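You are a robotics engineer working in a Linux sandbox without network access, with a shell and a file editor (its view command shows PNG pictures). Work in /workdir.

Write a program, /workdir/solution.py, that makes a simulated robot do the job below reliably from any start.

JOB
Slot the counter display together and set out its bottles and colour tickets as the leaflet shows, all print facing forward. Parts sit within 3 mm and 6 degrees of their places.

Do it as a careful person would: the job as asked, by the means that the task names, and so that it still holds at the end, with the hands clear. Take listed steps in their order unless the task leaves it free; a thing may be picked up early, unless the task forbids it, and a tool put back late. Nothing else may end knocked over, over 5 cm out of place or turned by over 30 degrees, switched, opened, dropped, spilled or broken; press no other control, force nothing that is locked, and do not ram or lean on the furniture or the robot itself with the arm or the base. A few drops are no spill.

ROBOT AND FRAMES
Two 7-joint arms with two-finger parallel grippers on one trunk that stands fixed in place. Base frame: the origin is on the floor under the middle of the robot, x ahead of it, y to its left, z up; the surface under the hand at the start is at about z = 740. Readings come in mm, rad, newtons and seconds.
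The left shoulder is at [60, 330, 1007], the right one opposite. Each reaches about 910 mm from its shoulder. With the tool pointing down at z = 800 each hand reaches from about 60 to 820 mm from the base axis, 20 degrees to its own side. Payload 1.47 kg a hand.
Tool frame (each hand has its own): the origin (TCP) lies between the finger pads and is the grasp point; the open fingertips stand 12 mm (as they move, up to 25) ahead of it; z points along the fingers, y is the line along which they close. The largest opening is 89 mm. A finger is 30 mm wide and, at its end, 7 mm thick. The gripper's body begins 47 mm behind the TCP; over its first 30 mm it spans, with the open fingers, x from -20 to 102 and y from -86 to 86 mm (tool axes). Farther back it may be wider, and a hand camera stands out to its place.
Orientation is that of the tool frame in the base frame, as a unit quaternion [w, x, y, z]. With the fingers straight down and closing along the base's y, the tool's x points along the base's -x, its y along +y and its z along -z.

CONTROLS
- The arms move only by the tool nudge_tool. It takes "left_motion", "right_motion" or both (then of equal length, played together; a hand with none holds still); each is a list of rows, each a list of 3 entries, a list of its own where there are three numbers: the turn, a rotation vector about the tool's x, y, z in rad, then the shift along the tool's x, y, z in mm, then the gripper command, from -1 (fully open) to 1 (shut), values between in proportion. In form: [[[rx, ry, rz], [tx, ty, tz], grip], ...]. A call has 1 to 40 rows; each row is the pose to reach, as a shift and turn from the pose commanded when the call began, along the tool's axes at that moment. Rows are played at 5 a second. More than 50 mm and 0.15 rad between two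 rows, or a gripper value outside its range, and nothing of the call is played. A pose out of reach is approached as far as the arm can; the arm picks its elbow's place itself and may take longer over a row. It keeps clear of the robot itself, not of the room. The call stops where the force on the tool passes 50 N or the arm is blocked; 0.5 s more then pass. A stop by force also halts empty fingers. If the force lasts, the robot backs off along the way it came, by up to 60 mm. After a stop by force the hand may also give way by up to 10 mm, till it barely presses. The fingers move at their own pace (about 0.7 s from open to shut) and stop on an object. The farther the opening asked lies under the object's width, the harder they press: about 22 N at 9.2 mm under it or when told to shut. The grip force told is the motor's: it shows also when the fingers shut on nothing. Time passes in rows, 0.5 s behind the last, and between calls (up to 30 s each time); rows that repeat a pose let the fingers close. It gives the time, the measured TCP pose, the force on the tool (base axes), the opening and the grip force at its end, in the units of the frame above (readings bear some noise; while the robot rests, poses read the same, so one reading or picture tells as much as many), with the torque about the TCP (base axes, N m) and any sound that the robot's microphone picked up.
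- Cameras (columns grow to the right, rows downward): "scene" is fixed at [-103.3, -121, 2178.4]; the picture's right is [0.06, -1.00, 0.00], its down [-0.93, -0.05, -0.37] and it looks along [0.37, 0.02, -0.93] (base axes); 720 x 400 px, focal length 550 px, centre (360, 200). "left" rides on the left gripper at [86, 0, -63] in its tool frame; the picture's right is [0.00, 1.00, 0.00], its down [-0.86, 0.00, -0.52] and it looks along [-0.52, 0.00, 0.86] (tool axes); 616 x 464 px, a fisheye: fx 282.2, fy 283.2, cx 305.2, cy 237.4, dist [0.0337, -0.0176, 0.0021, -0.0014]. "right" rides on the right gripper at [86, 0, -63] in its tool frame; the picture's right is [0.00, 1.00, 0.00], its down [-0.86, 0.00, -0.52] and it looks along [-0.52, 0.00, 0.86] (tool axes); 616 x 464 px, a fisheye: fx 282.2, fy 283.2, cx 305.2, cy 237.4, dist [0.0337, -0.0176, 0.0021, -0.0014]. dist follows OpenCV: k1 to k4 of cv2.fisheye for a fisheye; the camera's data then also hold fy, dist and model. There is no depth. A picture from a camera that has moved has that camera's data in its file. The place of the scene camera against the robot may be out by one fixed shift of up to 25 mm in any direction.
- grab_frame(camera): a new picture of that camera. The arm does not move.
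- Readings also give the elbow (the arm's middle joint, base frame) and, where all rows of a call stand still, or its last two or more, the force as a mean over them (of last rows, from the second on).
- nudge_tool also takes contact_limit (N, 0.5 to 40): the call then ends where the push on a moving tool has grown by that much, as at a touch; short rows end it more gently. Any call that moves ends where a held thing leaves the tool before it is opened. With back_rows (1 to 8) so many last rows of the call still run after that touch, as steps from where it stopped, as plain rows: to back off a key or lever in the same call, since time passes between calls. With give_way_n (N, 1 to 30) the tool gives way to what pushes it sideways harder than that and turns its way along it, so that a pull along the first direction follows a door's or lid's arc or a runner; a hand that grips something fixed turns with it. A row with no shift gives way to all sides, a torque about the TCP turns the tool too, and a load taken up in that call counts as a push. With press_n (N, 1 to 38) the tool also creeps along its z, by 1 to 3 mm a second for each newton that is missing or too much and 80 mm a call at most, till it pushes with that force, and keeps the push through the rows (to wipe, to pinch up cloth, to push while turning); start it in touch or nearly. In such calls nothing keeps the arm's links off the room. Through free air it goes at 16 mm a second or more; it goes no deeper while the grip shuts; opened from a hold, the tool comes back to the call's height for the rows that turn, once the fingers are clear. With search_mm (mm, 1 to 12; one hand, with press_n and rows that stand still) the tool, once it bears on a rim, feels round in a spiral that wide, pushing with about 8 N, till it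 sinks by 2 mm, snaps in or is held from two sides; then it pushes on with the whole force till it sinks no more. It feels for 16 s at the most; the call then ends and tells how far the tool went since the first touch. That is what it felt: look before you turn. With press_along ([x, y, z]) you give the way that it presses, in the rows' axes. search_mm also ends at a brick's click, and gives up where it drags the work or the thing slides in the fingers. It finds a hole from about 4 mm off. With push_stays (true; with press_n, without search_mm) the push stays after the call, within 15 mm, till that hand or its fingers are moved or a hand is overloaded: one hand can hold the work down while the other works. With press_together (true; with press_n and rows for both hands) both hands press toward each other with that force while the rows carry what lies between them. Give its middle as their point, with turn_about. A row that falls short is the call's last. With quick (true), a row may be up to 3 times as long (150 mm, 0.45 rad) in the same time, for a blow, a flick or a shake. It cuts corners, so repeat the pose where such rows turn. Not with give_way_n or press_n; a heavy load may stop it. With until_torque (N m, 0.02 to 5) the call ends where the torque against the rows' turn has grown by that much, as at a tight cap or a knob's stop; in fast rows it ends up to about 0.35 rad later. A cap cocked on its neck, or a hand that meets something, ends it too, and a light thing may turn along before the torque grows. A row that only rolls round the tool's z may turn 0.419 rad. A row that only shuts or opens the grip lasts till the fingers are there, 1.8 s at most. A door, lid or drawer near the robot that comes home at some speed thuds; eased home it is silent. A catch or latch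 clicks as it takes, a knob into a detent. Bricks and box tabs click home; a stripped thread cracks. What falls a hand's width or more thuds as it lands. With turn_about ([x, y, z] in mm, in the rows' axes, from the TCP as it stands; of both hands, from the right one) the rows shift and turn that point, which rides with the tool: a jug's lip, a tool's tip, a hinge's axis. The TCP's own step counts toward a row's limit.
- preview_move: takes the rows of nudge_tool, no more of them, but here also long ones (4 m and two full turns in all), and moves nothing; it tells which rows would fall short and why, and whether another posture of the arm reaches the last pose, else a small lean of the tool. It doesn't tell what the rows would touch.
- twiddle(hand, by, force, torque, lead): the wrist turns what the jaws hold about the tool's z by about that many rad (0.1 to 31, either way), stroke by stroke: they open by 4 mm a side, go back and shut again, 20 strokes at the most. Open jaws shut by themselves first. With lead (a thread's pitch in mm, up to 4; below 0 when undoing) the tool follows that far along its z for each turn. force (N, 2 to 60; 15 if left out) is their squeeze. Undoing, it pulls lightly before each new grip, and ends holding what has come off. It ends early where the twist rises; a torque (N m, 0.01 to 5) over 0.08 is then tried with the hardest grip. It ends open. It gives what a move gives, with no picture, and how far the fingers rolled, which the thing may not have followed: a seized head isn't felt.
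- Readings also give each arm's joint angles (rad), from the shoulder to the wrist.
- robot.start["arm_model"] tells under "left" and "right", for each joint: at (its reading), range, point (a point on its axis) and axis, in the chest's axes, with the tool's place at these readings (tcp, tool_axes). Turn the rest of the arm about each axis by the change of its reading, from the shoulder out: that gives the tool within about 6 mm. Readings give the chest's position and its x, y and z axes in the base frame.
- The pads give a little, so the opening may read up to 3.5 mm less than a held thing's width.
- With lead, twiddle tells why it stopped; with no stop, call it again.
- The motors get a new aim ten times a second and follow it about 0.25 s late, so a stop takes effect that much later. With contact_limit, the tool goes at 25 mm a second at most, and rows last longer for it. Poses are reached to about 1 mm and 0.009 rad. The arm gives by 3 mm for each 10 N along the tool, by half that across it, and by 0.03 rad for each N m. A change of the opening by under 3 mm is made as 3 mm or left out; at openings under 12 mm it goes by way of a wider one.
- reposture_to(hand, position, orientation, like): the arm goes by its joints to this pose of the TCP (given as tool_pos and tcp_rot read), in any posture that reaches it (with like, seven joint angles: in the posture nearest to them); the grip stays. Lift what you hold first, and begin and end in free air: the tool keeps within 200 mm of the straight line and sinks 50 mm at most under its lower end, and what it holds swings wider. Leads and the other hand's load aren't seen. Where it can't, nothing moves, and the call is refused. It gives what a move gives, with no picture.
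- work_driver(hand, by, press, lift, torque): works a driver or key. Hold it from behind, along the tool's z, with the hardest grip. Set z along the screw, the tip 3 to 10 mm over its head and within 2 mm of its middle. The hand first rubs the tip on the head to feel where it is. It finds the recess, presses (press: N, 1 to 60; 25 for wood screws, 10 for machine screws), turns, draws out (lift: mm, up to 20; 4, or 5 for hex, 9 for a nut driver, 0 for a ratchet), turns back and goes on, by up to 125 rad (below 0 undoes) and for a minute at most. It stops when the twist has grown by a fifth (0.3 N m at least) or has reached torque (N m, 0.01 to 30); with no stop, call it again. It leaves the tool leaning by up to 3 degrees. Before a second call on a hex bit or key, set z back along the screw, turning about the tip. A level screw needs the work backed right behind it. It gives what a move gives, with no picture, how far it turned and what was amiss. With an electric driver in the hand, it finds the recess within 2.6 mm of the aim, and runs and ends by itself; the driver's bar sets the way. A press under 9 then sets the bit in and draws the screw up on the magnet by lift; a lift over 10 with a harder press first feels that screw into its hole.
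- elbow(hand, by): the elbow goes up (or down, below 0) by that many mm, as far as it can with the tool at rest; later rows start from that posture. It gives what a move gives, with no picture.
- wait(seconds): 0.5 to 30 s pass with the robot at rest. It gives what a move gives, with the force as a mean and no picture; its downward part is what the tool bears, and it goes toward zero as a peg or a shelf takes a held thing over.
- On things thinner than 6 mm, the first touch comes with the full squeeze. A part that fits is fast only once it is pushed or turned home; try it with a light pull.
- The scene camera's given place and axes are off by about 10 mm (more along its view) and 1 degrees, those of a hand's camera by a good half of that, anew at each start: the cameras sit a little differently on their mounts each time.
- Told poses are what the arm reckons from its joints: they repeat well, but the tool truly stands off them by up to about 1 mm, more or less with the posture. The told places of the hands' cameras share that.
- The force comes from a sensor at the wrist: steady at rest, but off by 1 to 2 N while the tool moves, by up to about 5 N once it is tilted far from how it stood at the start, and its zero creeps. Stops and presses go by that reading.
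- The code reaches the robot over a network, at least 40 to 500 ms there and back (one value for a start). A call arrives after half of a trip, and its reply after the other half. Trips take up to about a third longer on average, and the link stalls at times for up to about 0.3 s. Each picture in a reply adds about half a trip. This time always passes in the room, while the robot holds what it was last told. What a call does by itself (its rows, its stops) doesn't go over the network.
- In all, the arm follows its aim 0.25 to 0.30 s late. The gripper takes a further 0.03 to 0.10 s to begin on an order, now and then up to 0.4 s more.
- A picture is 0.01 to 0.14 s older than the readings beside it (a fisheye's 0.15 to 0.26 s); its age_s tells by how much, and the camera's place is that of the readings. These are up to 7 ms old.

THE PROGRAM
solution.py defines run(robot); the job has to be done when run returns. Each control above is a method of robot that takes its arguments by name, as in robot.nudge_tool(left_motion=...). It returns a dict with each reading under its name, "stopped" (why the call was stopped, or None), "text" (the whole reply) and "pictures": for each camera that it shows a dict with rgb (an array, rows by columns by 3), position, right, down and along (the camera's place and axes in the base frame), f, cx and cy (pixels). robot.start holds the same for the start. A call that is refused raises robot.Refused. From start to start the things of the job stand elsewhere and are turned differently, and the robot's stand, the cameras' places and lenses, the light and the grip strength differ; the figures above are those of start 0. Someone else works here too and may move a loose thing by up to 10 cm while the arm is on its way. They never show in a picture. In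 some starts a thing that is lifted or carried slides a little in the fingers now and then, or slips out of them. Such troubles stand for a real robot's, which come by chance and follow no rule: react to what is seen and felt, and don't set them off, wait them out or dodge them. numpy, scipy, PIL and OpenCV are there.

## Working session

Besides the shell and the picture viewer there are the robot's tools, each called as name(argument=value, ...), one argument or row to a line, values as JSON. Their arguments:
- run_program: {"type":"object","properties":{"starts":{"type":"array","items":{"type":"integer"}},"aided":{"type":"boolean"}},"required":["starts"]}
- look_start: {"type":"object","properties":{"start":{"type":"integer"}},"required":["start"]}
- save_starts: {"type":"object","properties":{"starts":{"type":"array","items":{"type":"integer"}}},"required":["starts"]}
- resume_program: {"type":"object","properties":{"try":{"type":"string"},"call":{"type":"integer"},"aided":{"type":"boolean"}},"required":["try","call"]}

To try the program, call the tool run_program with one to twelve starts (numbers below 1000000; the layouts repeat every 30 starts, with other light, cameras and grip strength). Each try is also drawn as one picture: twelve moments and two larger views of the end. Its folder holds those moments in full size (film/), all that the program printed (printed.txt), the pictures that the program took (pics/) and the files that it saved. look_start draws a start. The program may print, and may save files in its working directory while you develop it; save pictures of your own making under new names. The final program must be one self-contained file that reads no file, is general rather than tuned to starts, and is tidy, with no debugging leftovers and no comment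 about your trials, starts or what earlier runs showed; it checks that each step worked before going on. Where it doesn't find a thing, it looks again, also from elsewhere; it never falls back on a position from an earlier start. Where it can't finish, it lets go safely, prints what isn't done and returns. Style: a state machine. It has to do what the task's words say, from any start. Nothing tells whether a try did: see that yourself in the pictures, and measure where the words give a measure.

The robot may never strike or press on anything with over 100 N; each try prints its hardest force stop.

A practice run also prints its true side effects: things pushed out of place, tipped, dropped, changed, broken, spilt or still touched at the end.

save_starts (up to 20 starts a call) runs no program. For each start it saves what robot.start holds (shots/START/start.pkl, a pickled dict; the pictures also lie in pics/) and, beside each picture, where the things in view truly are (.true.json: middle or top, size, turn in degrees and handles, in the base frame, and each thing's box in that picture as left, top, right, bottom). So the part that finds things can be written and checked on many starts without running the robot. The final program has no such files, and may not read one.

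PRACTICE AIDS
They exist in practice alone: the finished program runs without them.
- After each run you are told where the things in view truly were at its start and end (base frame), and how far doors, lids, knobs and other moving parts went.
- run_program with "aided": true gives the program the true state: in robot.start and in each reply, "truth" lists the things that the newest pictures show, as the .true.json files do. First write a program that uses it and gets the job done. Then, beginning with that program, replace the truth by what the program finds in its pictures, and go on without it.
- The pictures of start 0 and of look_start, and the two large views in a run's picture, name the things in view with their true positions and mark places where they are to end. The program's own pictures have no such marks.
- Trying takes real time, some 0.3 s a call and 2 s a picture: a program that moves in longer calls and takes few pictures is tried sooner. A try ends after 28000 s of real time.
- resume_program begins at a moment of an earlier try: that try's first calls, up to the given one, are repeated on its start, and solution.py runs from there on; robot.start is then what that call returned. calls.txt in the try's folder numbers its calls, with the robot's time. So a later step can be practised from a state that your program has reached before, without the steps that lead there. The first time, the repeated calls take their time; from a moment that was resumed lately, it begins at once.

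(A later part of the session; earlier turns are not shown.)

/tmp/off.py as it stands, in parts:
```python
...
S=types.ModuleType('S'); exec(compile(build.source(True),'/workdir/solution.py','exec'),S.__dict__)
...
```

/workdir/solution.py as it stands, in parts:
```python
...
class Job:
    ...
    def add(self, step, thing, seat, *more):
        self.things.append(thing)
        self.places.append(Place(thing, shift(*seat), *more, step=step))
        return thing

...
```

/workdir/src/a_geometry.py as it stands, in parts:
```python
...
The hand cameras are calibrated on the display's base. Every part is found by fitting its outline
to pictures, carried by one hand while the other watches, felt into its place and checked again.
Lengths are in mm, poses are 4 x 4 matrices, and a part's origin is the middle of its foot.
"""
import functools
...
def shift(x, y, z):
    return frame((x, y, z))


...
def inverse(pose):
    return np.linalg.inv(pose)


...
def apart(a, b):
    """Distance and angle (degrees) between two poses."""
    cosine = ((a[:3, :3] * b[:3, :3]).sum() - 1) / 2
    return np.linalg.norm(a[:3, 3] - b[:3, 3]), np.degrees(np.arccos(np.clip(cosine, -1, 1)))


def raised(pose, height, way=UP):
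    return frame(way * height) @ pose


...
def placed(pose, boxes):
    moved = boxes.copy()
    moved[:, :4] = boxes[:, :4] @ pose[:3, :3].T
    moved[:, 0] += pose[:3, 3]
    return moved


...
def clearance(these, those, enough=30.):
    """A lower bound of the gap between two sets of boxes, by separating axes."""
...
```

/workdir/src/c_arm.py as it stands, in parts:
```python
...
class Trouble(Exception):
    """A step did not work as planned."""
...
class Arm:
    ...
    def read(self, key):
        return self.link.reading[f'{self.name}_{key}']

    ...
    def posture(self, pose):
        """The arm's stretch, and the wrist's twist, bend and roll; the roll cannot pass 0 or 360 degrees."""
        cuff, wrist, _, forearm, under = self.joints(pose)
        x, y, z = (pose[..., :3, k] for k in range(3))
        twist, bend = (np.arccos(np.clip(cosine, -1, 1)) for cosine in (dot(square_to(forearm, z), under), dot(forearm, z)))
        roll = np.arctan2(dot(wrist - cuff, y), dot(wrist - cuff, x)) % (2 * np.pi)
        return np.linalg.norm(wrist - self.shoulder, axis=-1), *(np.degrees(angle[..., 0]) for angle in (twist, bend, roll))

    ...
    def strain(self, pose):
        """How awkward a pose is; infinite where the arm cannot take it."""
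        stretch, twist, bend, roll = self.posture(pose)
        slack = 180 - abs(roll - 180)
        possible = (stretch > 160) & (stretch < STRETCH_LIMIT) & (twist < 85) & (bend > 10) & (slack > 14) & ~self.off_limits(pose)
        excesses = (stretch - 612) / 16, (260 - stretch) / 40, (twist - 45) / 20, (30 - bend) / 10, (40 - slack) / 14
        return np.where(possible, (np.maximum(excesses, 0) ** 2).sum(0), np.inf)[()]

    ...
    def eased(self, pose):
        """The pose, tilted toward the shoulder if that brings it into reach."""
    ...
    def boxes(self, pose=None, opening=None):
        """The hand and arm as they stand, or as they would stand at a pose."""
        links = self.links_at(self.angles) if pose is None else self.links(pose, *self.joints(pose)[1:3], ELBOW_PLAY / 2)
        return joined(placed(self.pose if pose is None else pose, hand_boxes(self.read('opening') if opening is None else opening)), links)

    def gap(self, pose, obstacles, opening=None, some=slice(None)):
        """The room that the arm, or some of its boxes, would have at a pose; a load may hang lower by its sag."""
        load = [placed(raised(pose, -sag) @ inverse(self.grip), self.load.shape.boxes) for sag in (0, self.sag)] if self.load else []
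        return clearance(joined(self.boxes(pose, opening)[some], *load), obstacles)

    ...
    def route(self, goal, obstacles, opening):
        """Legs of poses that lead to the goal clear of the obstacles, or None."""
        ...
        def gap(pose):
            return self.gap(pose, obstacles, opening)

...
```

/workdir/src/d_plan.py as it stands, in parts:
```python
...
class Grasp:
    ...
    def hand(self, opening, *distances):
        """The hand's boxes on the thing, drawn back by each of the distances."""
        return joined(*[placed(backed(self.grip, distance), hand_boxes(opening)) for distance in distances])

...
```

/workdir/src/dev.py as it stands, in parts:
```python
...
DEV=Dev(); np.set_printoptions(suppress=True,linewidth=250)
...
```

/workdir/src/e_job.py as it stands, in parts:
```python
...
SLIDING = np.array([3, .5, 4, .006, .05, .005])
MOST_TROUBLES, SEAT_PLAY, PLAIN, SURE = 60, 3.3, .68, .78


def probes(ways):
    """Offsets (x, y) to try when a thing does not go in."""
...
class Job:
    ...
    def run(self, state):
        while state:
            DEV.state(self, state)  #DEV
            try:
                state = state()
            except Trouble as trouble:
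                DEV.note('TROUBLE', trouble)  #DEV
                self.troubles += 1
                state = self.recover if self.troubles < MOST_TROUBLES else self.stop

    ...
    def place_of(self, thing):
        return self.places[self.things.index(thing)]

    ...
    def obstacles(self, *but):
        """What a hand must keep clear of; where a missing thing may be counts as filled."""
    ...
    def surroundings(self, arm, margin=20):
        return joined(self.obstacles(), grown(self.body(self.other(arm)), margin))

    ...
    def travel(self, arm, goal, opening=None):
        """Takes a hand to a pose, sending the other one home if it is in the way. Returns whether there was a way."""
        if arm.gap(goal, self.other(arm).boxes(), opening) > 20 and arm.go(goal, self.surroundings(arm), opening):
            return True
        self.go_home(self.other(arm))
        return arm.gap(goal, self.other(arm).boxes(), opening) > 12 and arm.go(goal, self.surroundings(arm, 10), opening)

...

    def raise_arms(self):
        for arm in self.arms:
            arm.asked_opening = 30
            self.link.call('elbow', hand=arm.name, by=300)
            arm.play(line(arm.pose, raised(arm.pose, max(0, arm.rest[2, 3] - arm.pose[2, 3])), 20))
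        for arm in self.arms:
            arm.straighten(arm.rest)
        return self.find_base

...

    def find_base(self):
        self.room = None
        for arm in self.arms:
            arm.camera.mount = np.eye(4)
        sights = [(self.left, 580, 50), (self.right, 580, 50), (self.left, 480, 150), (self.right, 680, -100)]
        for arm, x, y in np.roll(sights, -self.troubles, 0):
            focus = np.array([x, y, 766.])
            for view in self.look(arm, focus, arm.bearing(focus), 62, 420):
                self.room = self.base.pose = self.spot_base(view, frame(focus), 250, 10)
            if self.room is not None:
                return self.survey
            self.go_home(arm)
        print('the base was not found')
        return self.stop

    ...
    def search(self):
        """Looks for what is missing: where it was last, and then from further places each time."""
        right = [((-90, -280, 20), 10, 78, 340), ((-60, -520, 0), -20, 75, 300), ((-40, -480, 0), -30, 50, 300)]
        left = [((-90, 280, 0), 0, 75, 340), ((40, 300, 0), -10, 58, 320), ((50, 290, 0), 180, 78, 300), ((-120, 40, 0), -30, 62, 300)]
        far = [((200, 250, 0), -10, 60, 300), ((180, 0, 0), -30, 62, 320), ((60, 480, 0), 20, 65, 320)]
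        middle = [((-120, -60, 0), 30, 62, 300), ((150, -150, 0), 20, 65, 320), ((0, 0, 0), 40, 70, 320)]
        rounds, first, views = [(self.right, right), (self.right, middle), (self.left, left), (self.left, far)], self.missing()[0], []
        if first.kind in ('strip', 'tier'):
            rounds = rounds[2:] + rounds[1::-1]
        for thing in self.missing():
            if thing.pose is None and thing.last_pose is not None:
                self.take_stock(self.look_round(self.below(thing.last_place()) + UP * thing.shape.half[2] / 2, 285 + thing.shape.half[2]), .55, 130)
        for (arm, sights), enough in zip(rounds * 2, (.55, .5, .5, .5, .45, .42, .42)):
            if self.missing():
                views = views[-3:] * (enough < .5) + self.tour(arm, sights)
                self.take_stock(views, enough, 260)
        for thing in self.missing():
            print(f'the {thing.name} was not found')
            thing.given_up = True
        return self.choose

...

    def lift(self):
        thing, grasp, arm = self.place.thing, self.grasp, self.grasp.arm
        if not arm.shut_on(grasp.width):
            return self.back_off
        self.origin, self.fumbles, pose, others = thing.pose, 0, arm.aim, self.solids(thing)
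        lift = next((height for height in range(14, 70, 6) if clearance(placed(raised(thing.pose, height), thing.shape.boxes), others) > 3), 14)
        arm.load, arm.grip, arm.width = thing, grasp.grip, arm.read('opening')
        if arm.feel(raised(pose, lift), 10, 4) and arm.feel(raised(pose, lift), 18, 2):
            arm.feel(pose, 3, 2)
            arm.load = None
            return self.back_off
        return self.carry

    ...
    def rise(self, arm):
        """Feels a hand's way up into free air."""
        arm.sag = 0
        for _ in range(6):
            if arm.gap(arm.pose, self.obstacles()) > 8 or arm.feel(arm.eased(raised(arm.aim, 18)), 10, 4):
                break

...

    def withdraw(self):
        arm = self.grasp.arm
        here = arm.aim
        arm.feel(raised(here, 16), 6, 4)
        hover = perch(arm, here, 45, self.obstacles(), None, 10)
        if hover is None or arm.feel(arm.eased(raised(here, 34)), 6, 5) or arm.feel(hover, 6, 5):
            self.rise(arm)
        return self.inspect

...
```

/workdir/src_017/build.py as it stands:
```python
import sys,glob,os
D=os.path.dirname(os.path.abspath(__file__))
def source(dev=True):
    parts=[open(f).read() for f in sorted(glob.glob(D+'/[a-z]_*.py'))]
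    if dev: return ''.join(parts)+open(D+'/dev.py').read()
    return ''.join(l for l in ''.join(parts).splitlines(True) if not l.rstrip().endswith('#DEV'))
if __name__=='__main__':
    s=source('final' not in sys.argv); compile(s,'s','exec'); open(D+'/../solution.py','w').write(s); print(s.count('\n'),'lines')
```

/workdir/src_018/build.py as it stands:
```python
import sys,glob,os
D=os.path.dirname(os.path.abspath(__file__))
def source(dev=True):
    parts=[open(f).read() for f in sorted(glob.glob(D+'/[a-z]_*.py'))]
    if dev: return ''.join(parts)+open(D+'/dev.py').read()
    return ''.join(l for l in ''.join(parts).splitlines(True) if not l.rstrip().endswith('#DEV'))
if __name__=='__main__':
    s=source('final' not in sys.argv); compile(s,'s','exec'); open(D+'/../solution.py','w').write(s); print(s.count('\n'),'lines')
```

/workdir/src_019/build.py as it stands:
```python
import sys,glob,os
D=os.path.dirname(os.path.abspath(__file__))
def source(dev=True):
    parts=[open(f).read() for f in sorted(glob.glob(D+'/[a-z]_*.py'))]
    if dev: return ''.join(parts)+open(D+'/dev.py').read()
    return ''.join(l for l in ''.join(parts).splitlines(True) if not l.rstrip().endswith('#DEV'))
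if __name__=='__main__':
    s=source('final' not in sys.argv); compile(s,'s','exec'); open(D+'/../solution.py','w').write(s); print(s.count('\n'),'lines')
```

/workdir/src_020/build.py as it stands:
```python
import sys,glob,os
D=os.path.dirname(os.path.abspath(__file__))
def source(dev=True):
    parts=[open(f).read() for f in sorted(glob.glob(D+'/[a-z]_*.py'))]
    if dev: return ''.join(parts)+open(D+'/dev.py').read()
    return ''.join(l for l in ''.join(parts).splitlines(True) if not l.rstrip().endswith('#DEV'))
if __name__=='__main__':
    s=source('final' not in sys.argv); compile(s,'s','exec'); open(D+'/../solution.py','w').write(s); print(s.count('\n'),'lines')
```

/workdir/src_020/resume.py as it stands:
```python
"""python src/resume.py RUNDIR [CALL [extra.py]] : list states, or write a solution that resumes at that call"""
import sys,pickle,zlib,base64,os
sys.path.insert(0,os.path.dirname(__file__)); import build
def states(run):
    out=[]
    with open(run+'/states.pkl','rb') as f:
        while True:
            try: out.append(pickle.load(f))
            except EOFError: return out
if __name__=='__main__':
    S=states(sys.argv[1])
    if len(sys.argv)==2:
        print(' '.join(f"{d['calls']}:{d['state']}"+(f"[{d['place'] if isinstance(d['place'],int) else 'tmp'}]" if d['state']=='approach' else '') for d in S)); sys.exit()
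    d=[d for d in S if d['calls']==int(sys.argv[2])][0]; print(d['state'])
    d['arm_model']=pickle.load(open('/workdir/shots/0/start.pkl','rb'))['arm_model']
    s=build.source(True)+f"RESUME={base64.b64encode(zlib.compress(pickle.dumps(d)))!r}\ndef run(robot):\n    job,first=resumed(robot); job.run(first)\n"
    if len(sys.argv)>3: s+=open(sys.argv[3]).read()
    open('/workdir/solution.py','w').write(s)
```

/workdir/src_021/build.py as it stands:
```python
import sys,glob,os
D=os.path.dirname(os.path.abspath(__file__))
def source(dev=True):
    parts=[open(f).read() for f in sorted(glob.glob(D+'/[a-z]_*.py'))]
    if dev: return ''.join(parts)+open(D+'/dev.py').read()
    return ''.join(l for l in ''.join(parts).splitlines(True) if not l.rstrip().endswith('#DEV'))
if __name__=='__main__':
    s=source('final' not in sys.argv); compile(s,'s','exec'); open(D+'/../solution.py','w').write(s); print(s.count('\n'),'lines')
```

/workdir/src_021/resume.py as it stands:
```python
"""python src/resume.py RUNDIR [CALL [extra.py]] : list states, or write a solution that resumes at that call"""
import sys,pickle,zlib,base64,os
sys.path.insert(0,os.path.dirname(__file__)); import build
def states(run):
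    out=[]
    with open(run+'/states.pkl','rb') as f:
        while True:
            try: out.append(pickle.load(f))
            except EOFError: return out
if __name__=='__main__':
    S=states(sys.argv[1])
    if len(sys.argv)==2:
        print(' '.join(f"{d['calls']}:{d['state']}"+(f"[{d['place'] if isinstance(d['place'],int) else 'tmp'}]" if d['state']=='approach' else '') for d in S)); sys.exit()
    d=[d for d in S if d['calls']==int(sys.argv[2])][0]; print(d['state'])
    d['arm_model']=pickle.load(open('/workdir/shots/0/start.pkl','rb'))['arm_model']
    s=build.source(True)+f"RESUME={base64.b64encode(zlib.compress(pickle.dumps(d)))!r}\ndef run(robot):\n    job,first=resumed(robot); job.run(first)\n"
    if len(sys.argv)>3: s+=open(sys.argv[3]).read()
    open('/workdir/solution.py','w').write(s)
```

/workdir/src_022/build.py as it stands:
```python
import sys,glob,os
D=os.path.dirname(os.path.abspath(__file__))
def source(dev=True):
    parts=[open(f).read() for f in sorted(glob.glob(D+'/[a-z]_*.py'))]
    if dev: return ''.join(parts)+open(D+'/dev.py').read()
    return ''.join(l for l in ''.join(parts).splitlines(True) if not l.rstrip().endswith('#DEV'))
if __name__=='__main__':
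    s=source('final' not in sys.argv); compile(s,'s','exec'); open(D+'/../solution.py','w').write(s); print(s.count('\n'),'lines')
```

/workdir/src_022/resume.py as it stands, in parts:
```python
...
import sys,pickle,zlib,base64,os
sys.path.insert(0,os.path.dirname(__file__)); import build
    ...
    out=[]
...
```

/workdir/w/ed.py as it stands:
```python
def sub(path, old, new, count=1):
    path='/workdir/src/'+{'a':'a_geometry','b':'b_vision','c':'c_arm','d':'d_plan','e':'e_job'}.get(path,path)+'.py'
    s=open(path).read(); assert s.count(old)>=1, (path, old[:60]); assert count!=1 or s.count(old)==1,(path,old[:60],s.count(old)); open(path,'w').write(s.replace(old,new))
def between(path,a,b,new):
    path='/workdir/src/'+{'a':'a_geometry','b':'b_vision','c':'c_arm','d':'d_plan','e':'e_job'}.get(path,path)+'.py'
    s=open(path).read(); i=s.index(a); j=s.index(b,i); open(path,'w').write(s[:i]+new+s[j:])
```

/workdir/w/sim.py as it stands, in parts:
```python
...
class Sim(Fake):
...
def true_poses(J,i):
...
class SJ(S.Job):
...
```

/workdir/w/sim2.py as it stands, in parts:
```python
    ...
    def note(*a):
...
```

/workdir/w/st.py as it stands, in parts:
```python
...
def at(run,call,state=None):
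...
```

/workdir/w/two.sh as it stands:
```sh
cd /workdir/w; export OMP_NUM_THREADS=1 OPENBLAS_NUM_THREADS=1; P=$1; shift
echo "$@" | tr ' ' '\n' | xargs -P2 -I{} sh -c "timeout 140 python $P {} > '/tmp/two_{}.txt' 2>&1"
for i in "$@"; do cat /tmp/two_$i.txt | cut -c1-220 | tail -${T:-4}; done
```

```bash
cd /workdir; for s in 31 35 38; do awk '/== push/{p=1} p' runs/025_start$s/log.txt | cut -c1-200; grep "found.*\(tall black\|tall amber\|small\)" runs/025_start$s/log.txt | head -7| cut -c1-150; echo; done
```

```text
 115 #62 == push tall black bottle real 206
 115 #62 NOTE push tall black bottle [ 587. -407.  757.] [-14. -38.   0.] along 0.99 0 90
 161 #68 == back_off tall black bottle real 245
 161 #68 NOTE back off tall black bottle
 162 #69 == search tall black bottle real 246
 183 #81 found tall black bottle [0.21, 0.16, 0.16, 0.11, 0.71, 0.71, 0.38, 0.75, -0.65] [ -96.5 -479.8   -7.1] r[ 81.3  62.9 -78.1] err [ 0.3  0.5 -1.2] tilt 91
 183 #81 == push tall black bottle real 284
 183 #81 NOTE push tall black bottle [ 573. -441.  757.] [39. -7.  0.] along 0.07 0 90
 209 #87 == back_off tall black bottle real 310
 209 #87 NOTE back off tall black bottle
 211 #88 == search tall black bottle real 312
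 211 #88 found tall black bottle [] None
 211 #88 found tall black bottle [] None
 211 #88 found tall black bottle [] None
 258 #101 found tall black bottle [0.4, 0.21, 0.36, 0.26] None
 285 #115 found tall black bottle [0.17, 0.23, 0.26, 0.17] None
 295 #117 found tall black bottle [0.17, 0.23, 0.26, 0.17] None
 295 #117 found tall black bottle [0.17, 0.23, 0.26, 0.17] None
 343 #131 found tall black bottle [0.18, 0.19] None
 343 #131 == push gold tier real 677
 343 #131 NOTE push gold tier [510. 396. 754.] [  7. -39.   0.] along 1.0 0 0
 362 #135 == back_off gold tier real 699
 362 #135 NOTE back off gold tier
 363 #136 == search gold tier real 700
 423 #152 found gold tier [0.89] [-158.9  326.3  -19.2] r[ 0.1 -0.1  5.9] err [ 0.3  0.2 -0.3] tilt 0
 423 #152 == stop gold tier real 799
 440 #160 END ['left side panel', 'right side panel', 'middle rail', 'rear rail', 'front sign', 'header sign', 'cream tier', 'gold tier', 'tall amber bottle', 'tall blue bottle', 'tall white bottle', 
 115 #62 found tall amber bottle [0.72, 0.72, 0.34, 0.34] [  -5.6 -367.5  -17.8] r[-0.2 -0.2 -0. ] err [ 0.7  0.7 -0.5] tilt 0
 115 #62 found small amber bottle [0.7, 0.66, 0.23, 0.32] [-125.6  -78.6  -17.8] r[ 0.3 -0.2  0. ] err [0.6 1.  0.6] tilt 0
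 115 #62 found small blue bottle [0.81] [-182.  -159.8  -18.2] r[ 0.1 -0.  -0. ] err [0.4 1.  0.5] tilt 0
 115 #62 found small black bottle [0.89] [  96.6 -407.8  -18.1] r[-0.3 -0.1  0. ] err [ 0.9  0.3 -0.6] tilt 0
 115 #62 found small white bottle [0.87] [-118.8 -397.   -17.7] r[-0. -0. -0.] err [0.6 0.9 0.6] tilt 0
 115 #62 found tall black bottle [0.16, 0.11, 0.21, 0.19, 0.74, 0.72, 0.77, 0.28] [ -85.3 -445.1   -8.2] r[ 78.3  64.1 -76.4] err [ 1.   0.5 -1.3] til
 183 #81 found tall black bottle [0.21, 0.16, 0.16, 0.11, 0.71, 0.71, 0.38, 0.75, -0.65] [ -96.5 -479.8   -7.1] r[ 81.3  62.9 -78.1] err [ 0.3  0.5 -1

 112 #63 == push tall amber bottle real 169
 112 #63 NOTE push tall amber bottle [ 642. -404.  758.] [ 0. 40.  0.] along 1.0 0 90
 156 #69 == back_off tall amber bottle real 207
 156 #69 NOTE back off tall amber bottle
 158 #70 == search tall amber bottle real 209
 158 #70 found tall amber bottle [] None
 158 #70 found tall amber bottle [] None
 158 #70 found tall amber bottle [] None
 203 #83 found tall amber bottle [0.17, 0.21, 0.22, 0.19] None
 228 #98 found tall amber bottle [0.33, 0.29, 0.32, 0.26, 0.43, 0.41, 0.42, 0.4] None
 234 #99 found tall amber bottle [0.33, 0.29, 0.32, 0.26, 0.43, 0.41, 0.42, 0.4] None
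 234 #99 found tall amber bottle [0.33, 0.29, 0.32, 0.26, 0.43, 0.41, 0.42, 0.4] [-125.5 -476.3   -7.1] r[-10.1  90.3  10. ] err [-22.2  41.7   1.1] tilt 90
 234 #99 == push tall amber bottle real 482
 234 #99 NOTE push tall amber bottle [ 615. -367.  759.] [-7. 39.  0.] along 0.05 0 0
 273 #104 == back_off tall amber bottle real 524
 273 #104 NOTE back off tall amber bottle
 274 #105 == search tall amber bottle real 525
 290 #116 found tall amber bottle [0.28, 0.2, 0.2, 0.29, 0.69, 0.29, 0.69, 0.19, -0.62] [ -39.8 -440.    -7.4] r[ 70.6  69.2 -69.2] err [0.7 1.5 0.6] tilt 90
 290 #116 == push gold tier real 569
 290 #116 NOTE push gold tier [516. 385. 755.] [ 0. 40.  0.] along 1.0 0 0
 318 #122 == back_off gold tier real 606
 318 #122 NOTE back off gold tier
 319 #123 == search gold tier real 608
 363 #145 found gold tier [0.86] [-166.2  327.2  -19.1] r[-0.  -0.1  0.1] err [-0.4 -0.1  0.9] tilt 0
 363 #145 == stop gold tier real 670
 379 #157 END ['left side panel', 'right side panel', 'middle rail', 'rear rail', 'front sign', 'header sign', 'cream tier', 'gold tier', 'tall amber bottle', 'tall blue bottle', 'tall white bottle', 
 112 #63 found tall black bottle [0.72, 0.34, 0.37, 0.27] [-213.6  -60.1  -18.6] r[0.1 0.4 0. ] err [-0.5  0.4  0.7] tilt 0
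 112 #63 found small amber bottle [0.74, 0.29, 0.24, 0.32] [-123.1  -87.2  -17.9] r[ 0.  -0.4  0. ] err [0.2 0.5 1.6] tilt 0
 112 #63 found small blue bottle [0.81] [-131.6 -208.7  -18. ] r[ 0.2 -0.1  0. ] err [0.3 0.9 1.4] tilt 0
 112 #63 found small black bottle [0.69, 0.32, 0.35, 0.34] [   7.6 -254.7  -18.5] r[ 0.2 -0.2 -0. ] err [0.4 1.1 0.4] tilt 0
 112 #63 found small white bottle [0.87] [  65.  -415.2  -18.2] r[ 0.  -0.3  0. ] err [1.1 0.9 0.4] tilt 0
 112 #63 found tall amber bottle [0.26, 0.23, 0.18, 0.14, 0.63, 0.21, 0.28, 0.63] [ -40.7 -441.1   -8.7] r[ 70.1  69.  -69.5] err [-0.1  0.3 -0.1] til
 158 #70 found tall amber bottle [] None

 126 #65 == push small white bottle real 266
 126 #65 NOTE push small white bottle [ 597. -345.  756.] [ 0. 40.  0.] along 1.0 0 0
 183 #73 == back_off small white bottle real 324
 183 #73 NOTE back off small white bottle
 188 #76 == search small white bottle real 329
 236 #100 found small white bottle [0.35, 0.34, 0.36, 0.3, 0.84] [ -36.3 -440.2  -10.8] r[ 69.5  69.4 -68.7] err [ 0.  -0.3 -0.6] tilt 90
 236 #100 == push small white bottle real 429
 236 #100 NOTE push small white bottle [ 597. -344.  755.] [40.  0.  0.] along 0.0 0 90
 281 #106 == back_off small white bottle real 476
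 281 #106 NOTE back off small white bottle
 282 #107 == search small white bottle real 478
 282 #107 found small white bottle [] None
 282 #107 found small white bottle [] None
 282 #107 found small white bottle [] None
 336 #125 found small white bottle [0.26, 0.36, 0.37, 0.24, 0.34, 0.41, 0.33, 0.35, -0.38] None
 383 #135 found small white bottle [0.26, 0.32, 0.38, 0.38, 0.38, 0.47, 0.35, 0.34, -0.46] None
 416 #136 found small white bottle [0.38, 0.26, 0.38, 0.32, 0.38, 0.47, 0.41, 0.37, -0.57] [-163.1 -243.7   30.8] r[104.8  75.6 -78.6] err [-75.6   8.6 -21.7] tilt 0
 516 #178 found small white bottle [0.29, 0.25, 0.29, 0.29, 0.54, 0.59, 0.5, 0.5] [ 107.8 -456.4  -10.5] r[-126.2    2.8  125.7] err [47.  37.8 -0.5] tilt 90
 516 #178 == push gold tier real 1100
 516 #178 NOTE push gold tier [466. 435. 753.] [ 0. 40.  0.] along 1.0 0 0
 562 #184 == back_off gold tier real 1152
 562 #184 NOTE back off gold tier
 564 #185 == search gold tier real 1153
 594 #201 found gold tier [0.87] [-167.1  327.7  -18.5] r[-0.  -0.1  0.1] err [ 0.  -0.4 -0.6] tilt 0
 594 #201 == stop gold tier real 1192
 613 #214 END ['left side panel', 'right side panel', 'middle rail', 'rear rail', 'front sign', 'header sign', 'cream tier', 'gold tier', 'tall amber bottle', 'tall blue bottle', 'tall white bottle', 
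 126 #65 found tall amber bottle [0.82] [-194.3 -357.5  -18.7] r[-0.2  0.2 -0. ] err [ 0.2 -0.3 -0.4] tilt 0
 126 #65 found tall black bottle [0.83] [ 110.8 -395.6  -18.9] r[-0.1 -0.5 -0. ] err [ 1.6 -0.5 -1.3] tilt 0
 126 #65 found small amber bottle [0.76, 0.76, 0.75, 0.31] [-105.  -193.5  -17.9] r[ 0.3  0.1 -0. ] err [0.3 0.1 0.5] tilt 0
 126 #65 found small blue bottle [0.86] [-170.7 -147.9  -18. ] r[ 0.1 -0.   0. ] err [ 0.6 -0.   0.5] tilt 0
 126 #65 found small black bottle [0.83] [-109.3 -295.3  -18.5] r[-0.1 -0.2 -0. ] err [ 0.7 -0.2  0. ] tilt 0
 126 #65 found small white bottle [0.28, 0.31, 0.31, 0.37, 0.8] [ -36.1 -441.1  -11. ] r[ 69.   69.2 -68.8] err [ 0.4 -0.2 -0.3] tilt 90
 236 #100 found small white bottle [0.35, 0.34, 0.36, 0.3, 0.84] [ -36.3 -440.2  -10.8] r[ 69.5  69.4 -68.7] err [ 0.  -0.3 -0.6] tilt 90
```

```bash
cd /workdir/w && cat > t14.py <<'E'
from st import *
run,call=sys.argv[1].split(':')
J=at(run,int(call),'search'); arm=J.right; R=S.inverse(J.room)
print((R@arm.pose).round(1), arm.posture(arm.pose), arm.angles, arm.snags, arm.read('opening'))
obs=J.surroundings(arm)
p=arm.pose
for h in (0,30,35,40,45,50,60):
    for back in (0,12):
        q=arm.eased(S.shift(-back,0,h)@p); b=arm.boxes(q)
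        print(h,back,round(arm.gap(q,obs),1),'wall',round(S.clearance(b,S.placed(J.room,S.WALL)),1),'leaflet',round(S.clearance(b,S.placed(J.room,S.LEAFLET)),1),np.round(arm.posture(q)))
    p=arm.eased(S.shift(0,0,h)@p)
print(arm.route(arm.rest,obs,10) is not None)
E
python t14.py 025_31:88; python t14.py 025_35:70; python t14.py 025_38:107; awk '$1>=82 && $1<=90' ../runs/025_start31/calls.log | cut -c1-250
```

```text
[[  -0.2   -1.     0.  -106.4]
 [  -1.     0.2   -0.  -537. ]
 [   0.    -0.    -1.    24.2]
 [   0.     0.     0.     1. ]] (np.float64(454.32404285689745), np.float64(0.40820648314103325), np.float64(40.23671426047099), np.float64(91.77087436952517)) [-0.3  0.4  0.1  2.  -0.1  0.7  1.6] [] 0.0
0 0 -77.9 wall 30.0 leaflet 30.0 [454.   0.  40.  92.]
0 12 -77.9 wall 30.0 leaflet 30.0 [443.   0.  39.  92.]
30 0 -83.3 wall 30.0 leaflet 30.0 [457.   0.  44.  92.]
30 12 -83.3 wall 30.0 leaflet 30.0 [446.   0.  43.  92.]
35 0 -60.3 wall 30.0 leaflet 30.0 [463.   0.  49.  92.]
35 12 -60.3 wall 30.0 leaflet 30.0 [452.   0.  48.  92.]
40 0 -20.3 wall 30.0 leaflet 30.0 [473.   0.  55.  92.]
40 12 -20.3 wall 30.0 leaflet 30.0 [462.   0.  54.  92.]
45 0 24.7 wall 30.0 leaflet 30.0 [488.   0.  62.  92.]
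45 12 24.7 wall 30.0 leaflet 30.0 [477.   0.  61.  92.]
50 0 30.0 wall 30.0 leaflet 30.0 [508.   0.  69.  92.]
50 12 30.0 wall 30.0 leaflet 30.0 [498.   0.  69.  92.]
60 0 30.0 wall 30.0 leaflet 30.0 [538.   0.  79.  92.]
60 12 30.0 wall 30.0 leaflet 30.0 [528.   0.  78.  92.]
False
[[   1.    -0.     0.   -42.3]
 [  -0.    -1.    -0.  -582.6]
 [   0.     0.    -1.    24.3]
 [   0.     0.     0.     1. ]] (np.float64(524.9677875747929), np.float64(0.41012431215079154), np.float64(47.36463496499016), np.float64(194.54187504547085)) [-0.1  0.7 -0.2  1.7  0.2  0.8 -0.4] [] 30.0
0 0 -77.9 wall 19.9 leaflet 30.0 [525.   0.  47. 195.]
0 12 -77.9 wall 20.4 leaflet 30.0 [513.   0.  46. 195.]
30 0 -83.9 wall 22.4 leaflet 30.0 [528.   0.  51. 195.]
30 12 -83.9 wall 23.1 leaflet 30.0 [516.   0.  50. 195.]
35 0 -60.8 wall 25.2 leaflet 30.0 [533.   0.  55. 195.]
35 12 -60.8 wall 26.1 leaflet 30.0 [521.   0.  54. 195.]
40 0 -20.8 wall 28.2 leaflet 30.0 [541.   0.  61. 195.]
40 12 -20.8 wall 29.2 leaflet 30.0 [530.   0.  60. 195.]
45 0 24.2 wall 30.0 leaflet 30.0 [554.   0.  67. 195.]
45 12 24.2 wall 30.0 leaflet 30.0 [543.   0.  66. 195.]
50 0 30.0 wall 30.0 leaflet 30.0 [572.   0.  75. 195.]
50 12 30.0 wall 30.0 leaflet 30.0 [562.   0.  74. 195.]
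60 0 30.0 wall 30.0 leaflet 30.0 [599.   0.  85. 195.]
60 12 30.0 wall 30.0 leaflet 30.0 [589.   0.  84. 195.]
False
[[   0.    -1.     0.   -29. ]
 [  -1.    -0.     0.  -488.6]
 [  -0.    -0.    -1.    22.7]
 [   0.     0.     0.     1. ]] (np.float64(469.50561480899995), np.float64(0.43904814523760344), np.float64(41.51773815778183), np.float64(91.92582606699263)) [ 0.2  0.5 -0.3  1.9  0.2  0.7  1.4] [] 0.0
0 0 -76.5 wall 30.0 leaflet 30.0 [470.   0.  42.  92.]
0 12 -76.4 wall 30.0 leaflet 30.0 [458.   0.  40.  92.]
30 0 -84.8 wall 30.0 leaflet 30.0 [472.   0.  45.  92.]
30 12 -84.8 wall 30.0 leaflet 30.0 [460.   0.  44.  92.]
35 0 -61.8 wall 30.0 leaflet 30.0 [478.   0.  50.  92.]
35 12 -61.8 wall 30.0 leaflet 30.0 [466.   0.  49.  92.]
40 0 -21.8 wall 30.0 leaflet 30.0 [487.   0.  56.  92.]
40 12 -21.8 wall 30.0 leaflet 30.0 [476.   0.  55.  92.]
45 0 23.2 wall 30.0 leaflet 30.0 [502.   0.  63.  92.]
45 12 23.2 wall 30.0 leaflet 30.0 [490.   0.  62.  92.]
50 0 30.0 wall 30.0 leaflet 30.0 [522.   0.  70.  92.]
50 12 30.0 wall 30.0 leaflet 30.0 [511.   0.  69.  92.]
60 0 30.0 wall 30.0 leaflet 30.0 [551.   0.  80.  92.]
60 12 30.0 wall 30.0 leaflet 30.0 [540.   0.  79.  92.]
False
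82 197.6 nudge_tool right 7 None [537.0, -435.0, 822.4] [-0.304, 0.271, 0.091, 2.15, -0.042, 0.724, 1.559] [183.9, -364.1, 1275.0] F [-0.2, -0.3, 0.3] [0.03, -0.03, 0.0] 0.0 None
83 200.2 nudge_tool right 10 3 [535.3, -434.6, 783.6] [-0.295, 0.349, 0.079, 2.175, -0.052, 0.623, 1.567] [204.1, -369.1, 1264.0] F [-0.2, 0.0, 0.0] [0.01, -0.04, 0.0] 0.0 None
84 202.9 nudge_tool right 10 3 [535.7, -434.0, 769.5] [-0.29, 0.382, 0.075, 2.175, -0.058, 0.588, 1.571] [212.9, -371.0, 1259.1] F [0.1, 0.0, 0.1] [0.0, 0.0, 0.0] 0.0 None
85 203.7 nudge_tool right 1 5 [535.9, -434.2, 770.8] [-0.29, 0.38, 0.075, 2.175, -0.056, 0.59, 1.571] [212.0, -370.9, 1259.9] F [0.0, -0.1, -0.1] [0.01, 0.0, 0.0] 0.0 None
86 207.4 nudge_tool right 15 8 [580.1, -441.9, 770.4] [-0.274, 0.496, 0.066, 1.986, -0.058, 0.663, 1.573] [238.9, -377.1, 1240.0] F [0.1, -0.2, 0.0] [0.02, 0.0, -0.01] 0.0 None
87 209.2 nudge_tool right 6 10 [577.0, -441.1, 790.2] [-0.274, 0.445, 0.066, 1.997, -0.051, 0.703, 1.569] [227.9, -374.0, 1248.9] F [0.0, 0.0, 0.2] [0.0, -0.01, -0.01] 0.0 None
88 210.7 nudge_tool right 4 None [577.0, -441.1, 790.2] [-0.274, 0.445, 0.066, 1.997, -0.051, 0.703, 1.569] [227.9, -374.0, 1248.9] F [0.0, 0.0, -0.2] [0.01, -0.02, -0.02] 0.0 None
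89 242.5 nudge_tool left 6 None [462.9, 375.6, 998.5] [-0.136, -0.586, 0.003, 2.684, 0.143, 0.525, -0.236] [-57.0, 313.9, 1280.0] F [0.4, -1.9, 0.2] [0.23, 0.02, 0.14] 29.9 None
```

```bash
cd /workdir/w && python - <<'E'
from ed import *
sub('e',"""            rounds = rounds[2:] + rounds[1::-1]
""","""            rounds = rounds[2:] + rounds[1::-1]
        for arm in self.arms:
            self.rise(arm)
""")
sub('e',"""        for _ in range(6):
            if arm.gap(arm.pose, self.obstacles()) > 8 or""","""        for _ in range(9):
            if arm.gap(arm.pose, self.obstacles()) > 8 or""")
E
sed -n 80,140p sim.py; cd .. && python src/build.py && time bash w/all.sh 0 1 3 5 8 19
```

```text
        if t['tilt']>45: A=S.turn('z',-90+(t['yaw']+90)%180-90)@S.turn('y',90)
        elif 'header' in name: A=S.turn('y',-t['tilt'])
        out[name]=S.shift(*t['centre'])@A@S.shift(0,0,-th.shape.height/2)
    put('left side panel',P[0]); put('right side panel',P[1])
    for n,t in zip(('middle rail','rear rail'),sorted(by('cross rail'),key=lambda t:t['centre'][0])): put(n,t)
    put('front sign',by('low front sign')[0]); put('header sign',by('tall header sign')[0])
    for c in('cream','gold'): t=by(c+' display tier')[0]; put(c+' tier',t,(t['yaw']+180)%180-90)
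    for z in('tall','small'):
        for c,t in zip(rng.permutation(S.ORDER),by(z+' dummy bottle')):
            if t['tilt']>45: t=dict(t,yaw=t['yaw']+90)
            put(f'{z} {c} bottle',t)
    for c,h in zip(rng.permutation(S.ORDER),S.TICKET_HOLDERS): out[c+' ticket']=base@h
    return base,out
class SJ(S.Job):
    def snap(s,*arms): s.link.robot.clock+=1; return [None]*len(arms)
    def find_base(s):
        focus=np.array([580,50,766.]); assert s.look(s.left,focus,s.left.bearing(focus),62,420)
        s.room=s.base.pose=s.truth[0]; return s.survey
    def recheck(s,*a): pass
    def read_marks(s,*a): pass
    def locate(s,thing,views,enough,fallen): thing.pose=s.truth[1][thing.name]; thing.astray=thing.name in s.fallen
    fallen=()
    def hold_out(s): s.next=S.Job.hold_out(s); return s.next
    def orient(s,*a): pass
    def confirm(s,thing,views): return .9
    def measure_held(s,views):
        if len(views)<2 and s.link.robot.state=='align': S.DEV.note('NOVIEW',s.place.thing.name,len(views))
        return .9
    def best_fit(s,*a,**k): return .9
    def look(s,arm,focus,*a,**k):
        v=S.Job.look(s,arm,focus,*a,**k)
        if not v and s.link.robot.state!='align': S.DEV.note('nolook',arm.name,s.link.robot.state,s.place.thing.name if s.place else '',focus.round(),np.round(a))
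        return v
    def review(s): return s.stop
S.fit=lambda views,doubts,*a,**k:{t:(90,100) for t in doubts}
S.likeliest=lambda *a:[]
def run(i,verbose=False):
    rob=Sim(i); J=SJ(rob); rob.J=J; J.truth=true_poses(J,i); D=S.DEV; log=[]
    for n in('call','views','fitted','lowered','calibrated','found','finish','dump'): setattr(D,n,lambda *a,**k:None)
    def state(job,st): rob.state=st.__name__
    def note(*a):
        if a[0]=='plan' and rob.state=='choose': return
        if verbose or a[0] in('TROUBLE','nolook','NOVIEW','NOTE back off') or (a[0]=='plan' and (a[2]>0 or a[3]>(16 if 'gold' in a[1] or 'ticket' in a[1] else 9))):
            l=' '.join(str(x) for x in a).replace('np.float64','')
            if a[0]=='TROUBLE': l+=f' [{rob.state}: {J.place.thing.name if J.place else ""}]'
            if l not in log or verbose: log.append(l); print('  ',l,flush=True)
    D.state=state; D.note=note; S.print=lambda *a:None; t=time.time()
    J.run(J.raise_arms)
    print(f'L{i}',J.truth[0][:2,3],'undone',[t.name for t in J.things if not t.done][:3],'troubles',J.troubles,'clock',round(rob.clock),'cpu',round(time.time()-t),'sw',round(rob.maxsw),getattr(rob,'elbows',0),getattr(rob,'wander',0),{k:v for k,v in rob.worst.items() if v[0]<12},flush=True)
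    return J
if __name__=='__main__':
    for i in sys.argv[1:]:
        if i!='v': run(int(i),'v' in sys.argv)
2490 lines
L0 [532.  -5.] undone [] troubles 0 clock 1357 cpu 25 sw 65 49 (9, 1) {}
   plan header sign 0 19.7 left [  0.  96. 127.] 94 90 4  lean 72 4
   NOVIEW tall black bottle 1
L1 [682.  95.] undone [] troubles 0 clock 1416 cpu 29 sw 70 35 (13, 2) {}
   plan cream tier 0 9.4 left [-16.  26.  30.] 89 -90 17.0  lean 0 6
L3 [632. 145.] undone [] troubles 0 clock 1402 cpu 28 sw 55 33 (10, 1) {}
   plan header sign 0 19.8 left [  0.  96. 127.] 94 90 4  lean 72 4
L5 [682.  95.] undone [] troubles 0 clock 1410 cpu 34 sw 54 27 (17, 2) {}
   plan right side panel 0 10.5 left [-12.   0.  87.] 180 180 6  lean 40 0
   plan small blue bottle 0 9.9 right [-19.   0.  72.] -180 -45 32 odd lean 78 0
L8 [632. 145.] undone [] troubles 0 clock 1501 cpu 85 sw 55 33 (12, 1) {'wall': (6, 'right', '', 'raise_arms')}
L19 [532.  45.] undone [] troubles 0 clock 1504 cpu 54 sw 56 61 (10, 1) {'wall': (11, 'right', 'tall black bottle', 'release')}
real	2m19.420s
user	4m15.528s
sys	0m0.180s
```

```bash
cd /workdir/w && time T=2 bash two.sh sim2.py r1:rail r2:bottle r3:panel r4:tier r5:ticket r6:front r7:panel r8:tier r9:rail r10:bottle r11:ticket r12:panel 2>&1
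```

```text
r1:rail OK  middle rail [682.  95.] [-31.6   7.2   2. ] r[ 26.1  87.2 -26.1]  takes 4 handovers 1 troubles 0 cpu 17 {}
r2:bottle OK  small white bottle [682.  -5.] [ -52.  -156.6   -2. ] r[ 74.9  65.5 -74.9]  takes 3 handovers 0 troubles 0 cpu 10 {}
r3:panel OK  right side panel [632. 145.] [ -3.9 -70.2   3. ] r[89.9 -4.2 -4.2]  takes 1 handovers 1 troubles 0 cpu 9 {}
r4:tier OK  gold tier [532.  95.] [-200.3  238.1   -6. ] r[ 21.1 178.8  -0. ]  takes 1 handovers 2 troubles 0 cpu 91 {}
r5:ticket OK  white ticket [682.  95.] [-156.9  -63.6   14. ] r[ 64.5 168.1   0. ]  takes 3 handovers 1 troubles 0 cpu 20 {}
r6:front OK  front sign [582. 145.] [-70.9  90.1   2. ] r[ -2.4 -90.   -2.4]  takes 1 handovers 1 troubles 0 cpu 19 {}
r7:panel OK  right side panel [482.  95.] [ 42.9 -90.    3. ] r[89.8  7.7  7.7]  takes 1 handovers 1 troubles 0 cpu 12 {}
r8:tier OK  gold tier [632. 145.] [-224.7  270.5   -6. ] r[  5.9 179.9  -0. ]  takes 1 handovers 2 troubles 0 cpu 47 {}
r9:rail OK  middle rail [482. -55.] [-71.9 110.1   2. ] r[ -7.1 -89.8  -7.1]  takes 1 handovers 1 troubles 0 cpu 17 {}
r10:bottle OK  small white bottle [632. 145.] [ -78.  -220.8   -2. ] r[ 48.9  80.  -48.9]  takes 3 handovers 0 troubles 0 cpu 11 {}
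                                                        ~~~~~~~~~~^^^^^^^^^^^^
KeyError: 'amber ticket'
r12:panel OK  right side panel [532.  -5.] [ -78.2 -161.6    3. ] r[-89.7   8.6  -8.6]  takes 1 handovers 1 troubles 0 cpu 10 {}
real	2m41.881s
user	4m59.763s
sys	0m0.650s
```

```bash
cd /workdir && python src/build.py final && wc solution.py && grep -n "DEV\|pickle\|open(\|import " solution.py; grep -n "#" solution.py | cut -c1-150; awk '{ if (length($0)>150) n++ } END {print n}' solution.py; python -m pyflakes solution.py 2>&1 | head
```

```text
2364 lines
  2364  16283 130803 solution.py
7:import functools
8:import itertools
10:import cv2
11:import numpy as np
12:from scipy.ndimage import distance_transform_edt
13:from scipy.spatial.transform import Rotation
16:# ---------------------------------------------------------------- poses and boxes
175:# ---------------------------------------------------------------- the kit
292:# The work place, from the base's top as it is first found: where the holders are, and what must not be touched.
343:# ---------------------------------------------------------------- pictures
345:# Hue, its spread (degrees), and the least saturation of each colour.
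599:# ---------------------------------------------------------------- fallen parts
710:# ---------------------------------------------------------------- the arms
1055:# ---------------------------------------------------------------- places and grasps
1430:# ---------------------------------------------------------------- the job
1432:# How far off a thing may be before it is fitted: shifts and turns in its own frame.
1496:    # ---- the room
1557:    # ---- looking
1805:    # ---- states: getting ready
1893:    # ---- states: one thing
2283:    # ---- states: trouble and the end
1
python3.13: No module named pyflakes
```

```bash
cd /workdir && python - <<'E'
import ast,builtins,symtable
src=open('solution.py').read()
top=symtable.symtable(src,'s','exec'); defined={s.get_name() for s in top.get_symbols() if s.is_assigned() or s.is_imported() or s.is_namespace()}|set(dir(builtins))
used=set()
def walk(t):
    for s in t.get_symbols():
        if s.is_global() and s.is_referenced():
            used.add(s.get_name())
            if s.get_name() not in defined: print('undefined',s.get_name(),t.get_name())
        if t.get_type()=='function' and s.is_local() and s.is_assigned() and not s.is_referenced() and s.get_name()!='_' and not any(s.get_name() in c.get_identifiers() for c in t.get_children()): print('unused local',s.get_name(),t.get_name())
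    for c in t.get_children(): walk(c)
walk(top)
print('unused globals',[n for n in defined-set(dir(builtins)) if n not in used])
tree=ast.parse(src); attrs={n.attr for n in ast.walk(tree) if isinstance(n,ast.Attribute) and isinstance(n.ctx,ast.Load)}
print('unused methods',[f.name for c in ast.walk(tree) if isinstance(c,ast.ClassDef) for f in c.body if isinstance(f,ast.FunctionDef) and f.name not in attrs and f.name!='__init__'])
st={n.attr for n in ast.walk(tree) if isinstance(n,ast.Attribute) and isinstance(n.ctx,ast.Store)}
print('stored never read',st-attrs)
meths={f.name for c in ast.walk(tree) if isinstance(c,ast.ClassDef) for f in c.body if isinstance(f,ast.FunctionDef)}
print('self attrs unknown',{n.attr for n in ast.walk(tree) if isinstance(n,ast.Attribute) and isinstance(n.value,ast.Name) and n.value.id in('self','arm','thing','place','grasp','planner','giver','taker','view')}-st-meths)
E
awk 'length($0)>150' solution.py; python src/build.py; cd w; timeout 300 python sim2.py v r11:ticket 2>&1 | cut -c1-200 | head -30
```

```text
unused local out slot_wires
unused local none bottle_shape
unused local s bottle_shape
unused local slabs bottle_shape
unused local centre turned
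unused local others fit
unused local filling tumbled
unused local command play
unused local bites grips
unused local around_it tightness
unused local tilts direct
unused local grasp genexpr
unused local grasps drawn
unused local size probes
unused local trouble run
unused local robot snap
unused local local look_round
unused local lying guesses
unused local length confirm
unused local middle confirm
unused local spin confirm
unused local quarters orient
unused local unseen orient
unused local y read_marks
unused local bearing survey
unused local focus present
unused local distance present
unused local wide measure_held
unused local up measure_held
unused local doubt measure_held
unused local watcher align
unused local focus align
unused local distance align
unused local others release
unused local others lay_down
unused globals ['run']
unused methods []
stored never read set()
self attrs unknown set()
        poses = [(arm.strain(pose) - arm.gap(raised(pose, -30), others) + apart(pose, arm.pose)[0] / 100, pose) for pose in poses if arm.strain(pose) < 5]
2490 lines
[532. 145. 766.] amber ticket [-81.4   7.1   1.5] r[ 20.3  88.3 -20.3]  [-67.03238015   0.11561668   1.51      ]
     NOTE no relay [approach]
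     NOTE no grasp amber ticket [make_way]
     NOTE no relay [approach]
     NOTE no grasp amber ticket [make_way]
     NOTE no relay [approach]
     NOTE no grasp amber ticket [make_way]
     NOTE no relay [approach]
     NOTE no grasp amber ticket [make_way]
     NOTE no relay [approach]
     NOTE no grasp amber ticket [make_way]
Traceback (most recent call last):
  File "/workdir/w/sim2.py", line 53, in <module>
    if a!='v': case(a,'v' in sys.argv)
               ~~~~^^^^^^^^^^^^^^^^^^^
  File "/workdir/w/sim2.py", line 48, in case
    try: J.run(J.choose)
         ~~~~~^^^^^^^^^^
  File "/workdir/solution.py", line 1494, in run
    state = state()
  File "/workdir/solution.py", line 1897, in search
    self.take_stock(self.look_round(self.below(thing.last_place()) + UP * thing.shape.half[2] / 2, 285 + thing.shape.half[2]), .55, 130)
    ~~~~~~~~~~~~~~~^^^^^^^^^^^^^^^^^^^^^^^^^^^^^^^^^^^^^^^^^^^^^^^^^^^^^^^^^^^^^^^^^^^^^^^^^^^^^^^^^^^^^^^^^^^^^^^^^^^^^^^^^^^^^^^^^^^^^
  File "/workdir/solution.py", line 1770, in take_stock
    self.locate_missing(views, enough, span)
    ~~~~~~~~~~~~~~~~~~~^^^^^^^^^^^^^^^^^^^^^
  File "/workdir/solution.py", line 1762, in locate_missing
    self.locate(thing, views, PLAIN if thing.last_pose is None else SURE, 0)
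    ~~~~~~~~~~~^^^^^^^^^^^^^^^^^^^^^^^^^^^^^^^^^^^^^^^^^^^^^^^^^^^^^^^^^^^^^
  File "/workdir/w/sim.py", line 100, in locate
```

```bash
cd /workdir/w && python - <<'E'
from ed import *
sub('e',"""            except Trouble as trouble:
                DEV.note('TROUBLE', trouble)  #DEV
                self.troubles += 1
""","""            except SETBACKS as trouble:
                DEV.note('TROUBLE', trouble if isinstance(trouble, Trouble) else 'CRASH ' + __import__('traceback').format_exc())  #DEV
                print(f'trouble: {trouble}')
                self.troubles += 1
""")
sub('e',"""            except Trouble as trouble:
                print(f'trouble: {trouble}')
        undone""","""            except SETBACKS as trouble:
                print(f'trouble: {trouble}')
        undone""")
sub('e',"""MOST_TROUBLES, SEAT_PLAY, PLAIN, SURE = 60, 3.3, .68, .78
""","""MOST_TROUBLES, SEAT_PLAY, PLAIN, SURE = 60, 3.3, .68, .78
# A picture or a plan that gives no usable numbers is dealt with like any other trouble.
SETBACKS = Trouble, ValueError, IndexError
""")
sub('e',"""        poses = [(arm.strain(pose) - arm.gap(raised(pose, -30), others) + apart(pose, arm.pose)[0] / 100, pose) for pose in poses if arm.strain(pose) < 5]
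        arm.sag = 0
        any(self.travel(arm, pose) for _, pose in sorted(poses, key=lambda option: option[0])[:6])
""","""        poses, arm.sag = [pose for pose in poses if arm.strain(pose) < 5], 0
        poses.sort(key=lambda pose: arm.strain(pose) - arm.gap(raised(pose, -30), others) + apart(pose, arm.pose)[0] / 100)
        for pose in poses[:6]:
            if self.travel(arm, pose):
                break
""")
sub('a',"""to pictures, carried by one hand while the other watches, felt into its place and checked again.
""","""to pictures, carried by one hand while the other watches, felt into its place and checked again.
A part that has moved or fallen is looked for, and taken up as it lies, if need be from hand to hand.
""")
sub('e',"""    def lift(self):
""","""    def lift(self):
        \"\"\"Raises the thing clear of its holder, if the fingers have shut on it.\"\"\"
""")
sub('e',"""    def withdraw(self):
""","""    def withdraw(self):
        \"\"\"Takes the open fingers up and away.\"\"\"
""")
sub('e',"""    def raise_arms(self):
""","""    def raise_arms(self):
        \"\"\"Brings both hands to their rests, with the elbows on top.\"\"\"
""")
sub('e',"""    def find_base(self):
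""","""    def find_base(self):
        \"\"\"Looks for the base from one place after another.\"\"\"
""")
E
cat > t15.py <<'E'
from sim2 import *
import sim2
rob=Sim(3); J=SJ(rob); rob.J=J; D=S.DEV
J.truth=true_poses(J,3)
for n in('call','views','fitted','lowered','calibrated','found','finish','dump'): setattr(D,n,lambda *a,**k:None)
D.note=lambda *a:print(*a) if a[0] in('TROUBLE','NOTE back off') else 0
names=[]
def state(job,st): rob.state=st.__name__; names.append(rob.state)
D.state=state
ins=J.insert
def bad(): raise S.Trouble('test')
bad.__name__='insert'; J.insert=bad
sd=J.set_down
def stop(): sd(); print(names[-12:], J.left.pose[:3,3]-J.room[:3,3], J.right.pose[:3,3]-J.room[:3,3]); return J.stop
stop.__name__='set_down'; J.set_down=stop; S.print=print
ld=J.lay_down
J.place_of(J.things[0]).tries=0
pb=J.put_back; J.put_back=J.carry
J.run(J.raise_arms)
E
cd .. && python src/build.py && cd w && timeout 400 python t15.py 2>&1 | tail -30 | cut -c1-220
```

```text
2500 lines
TROUBLE test
trouble: test
TROUBLE test
trouble: test
TROUBLE test
trouble: test
TROUBLE test
trouble: test
TROUBLE test
trouble: test
TROUBLE test
trouble: test
TROUBLE test
trouble: test
['align', 'insert', 'recover', 'carry', 'align', 'insert', 'recover', 'carry', 'align', 'insert', 'recover', 'set_down'] [-70.2 219.9 112.1] [-189.7   72.2   65.6]
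not done: left side panel, right side panel, middle rail, rear rail, front sign, header sign, cream tier, gold tier, tall amber bottle, tall blue bottle, tall white bottle, tall black bottle, small amber bottle, small bl
```

```bash
cd /workdir && rm -rf src_026 && cp -r src src_026 && python src/build.py && python -m py_compile solution.py; df -h /workdir | tail -1
```

```text
2500 lines
/dev/vda        252G  6.1G   76G   8% /
```

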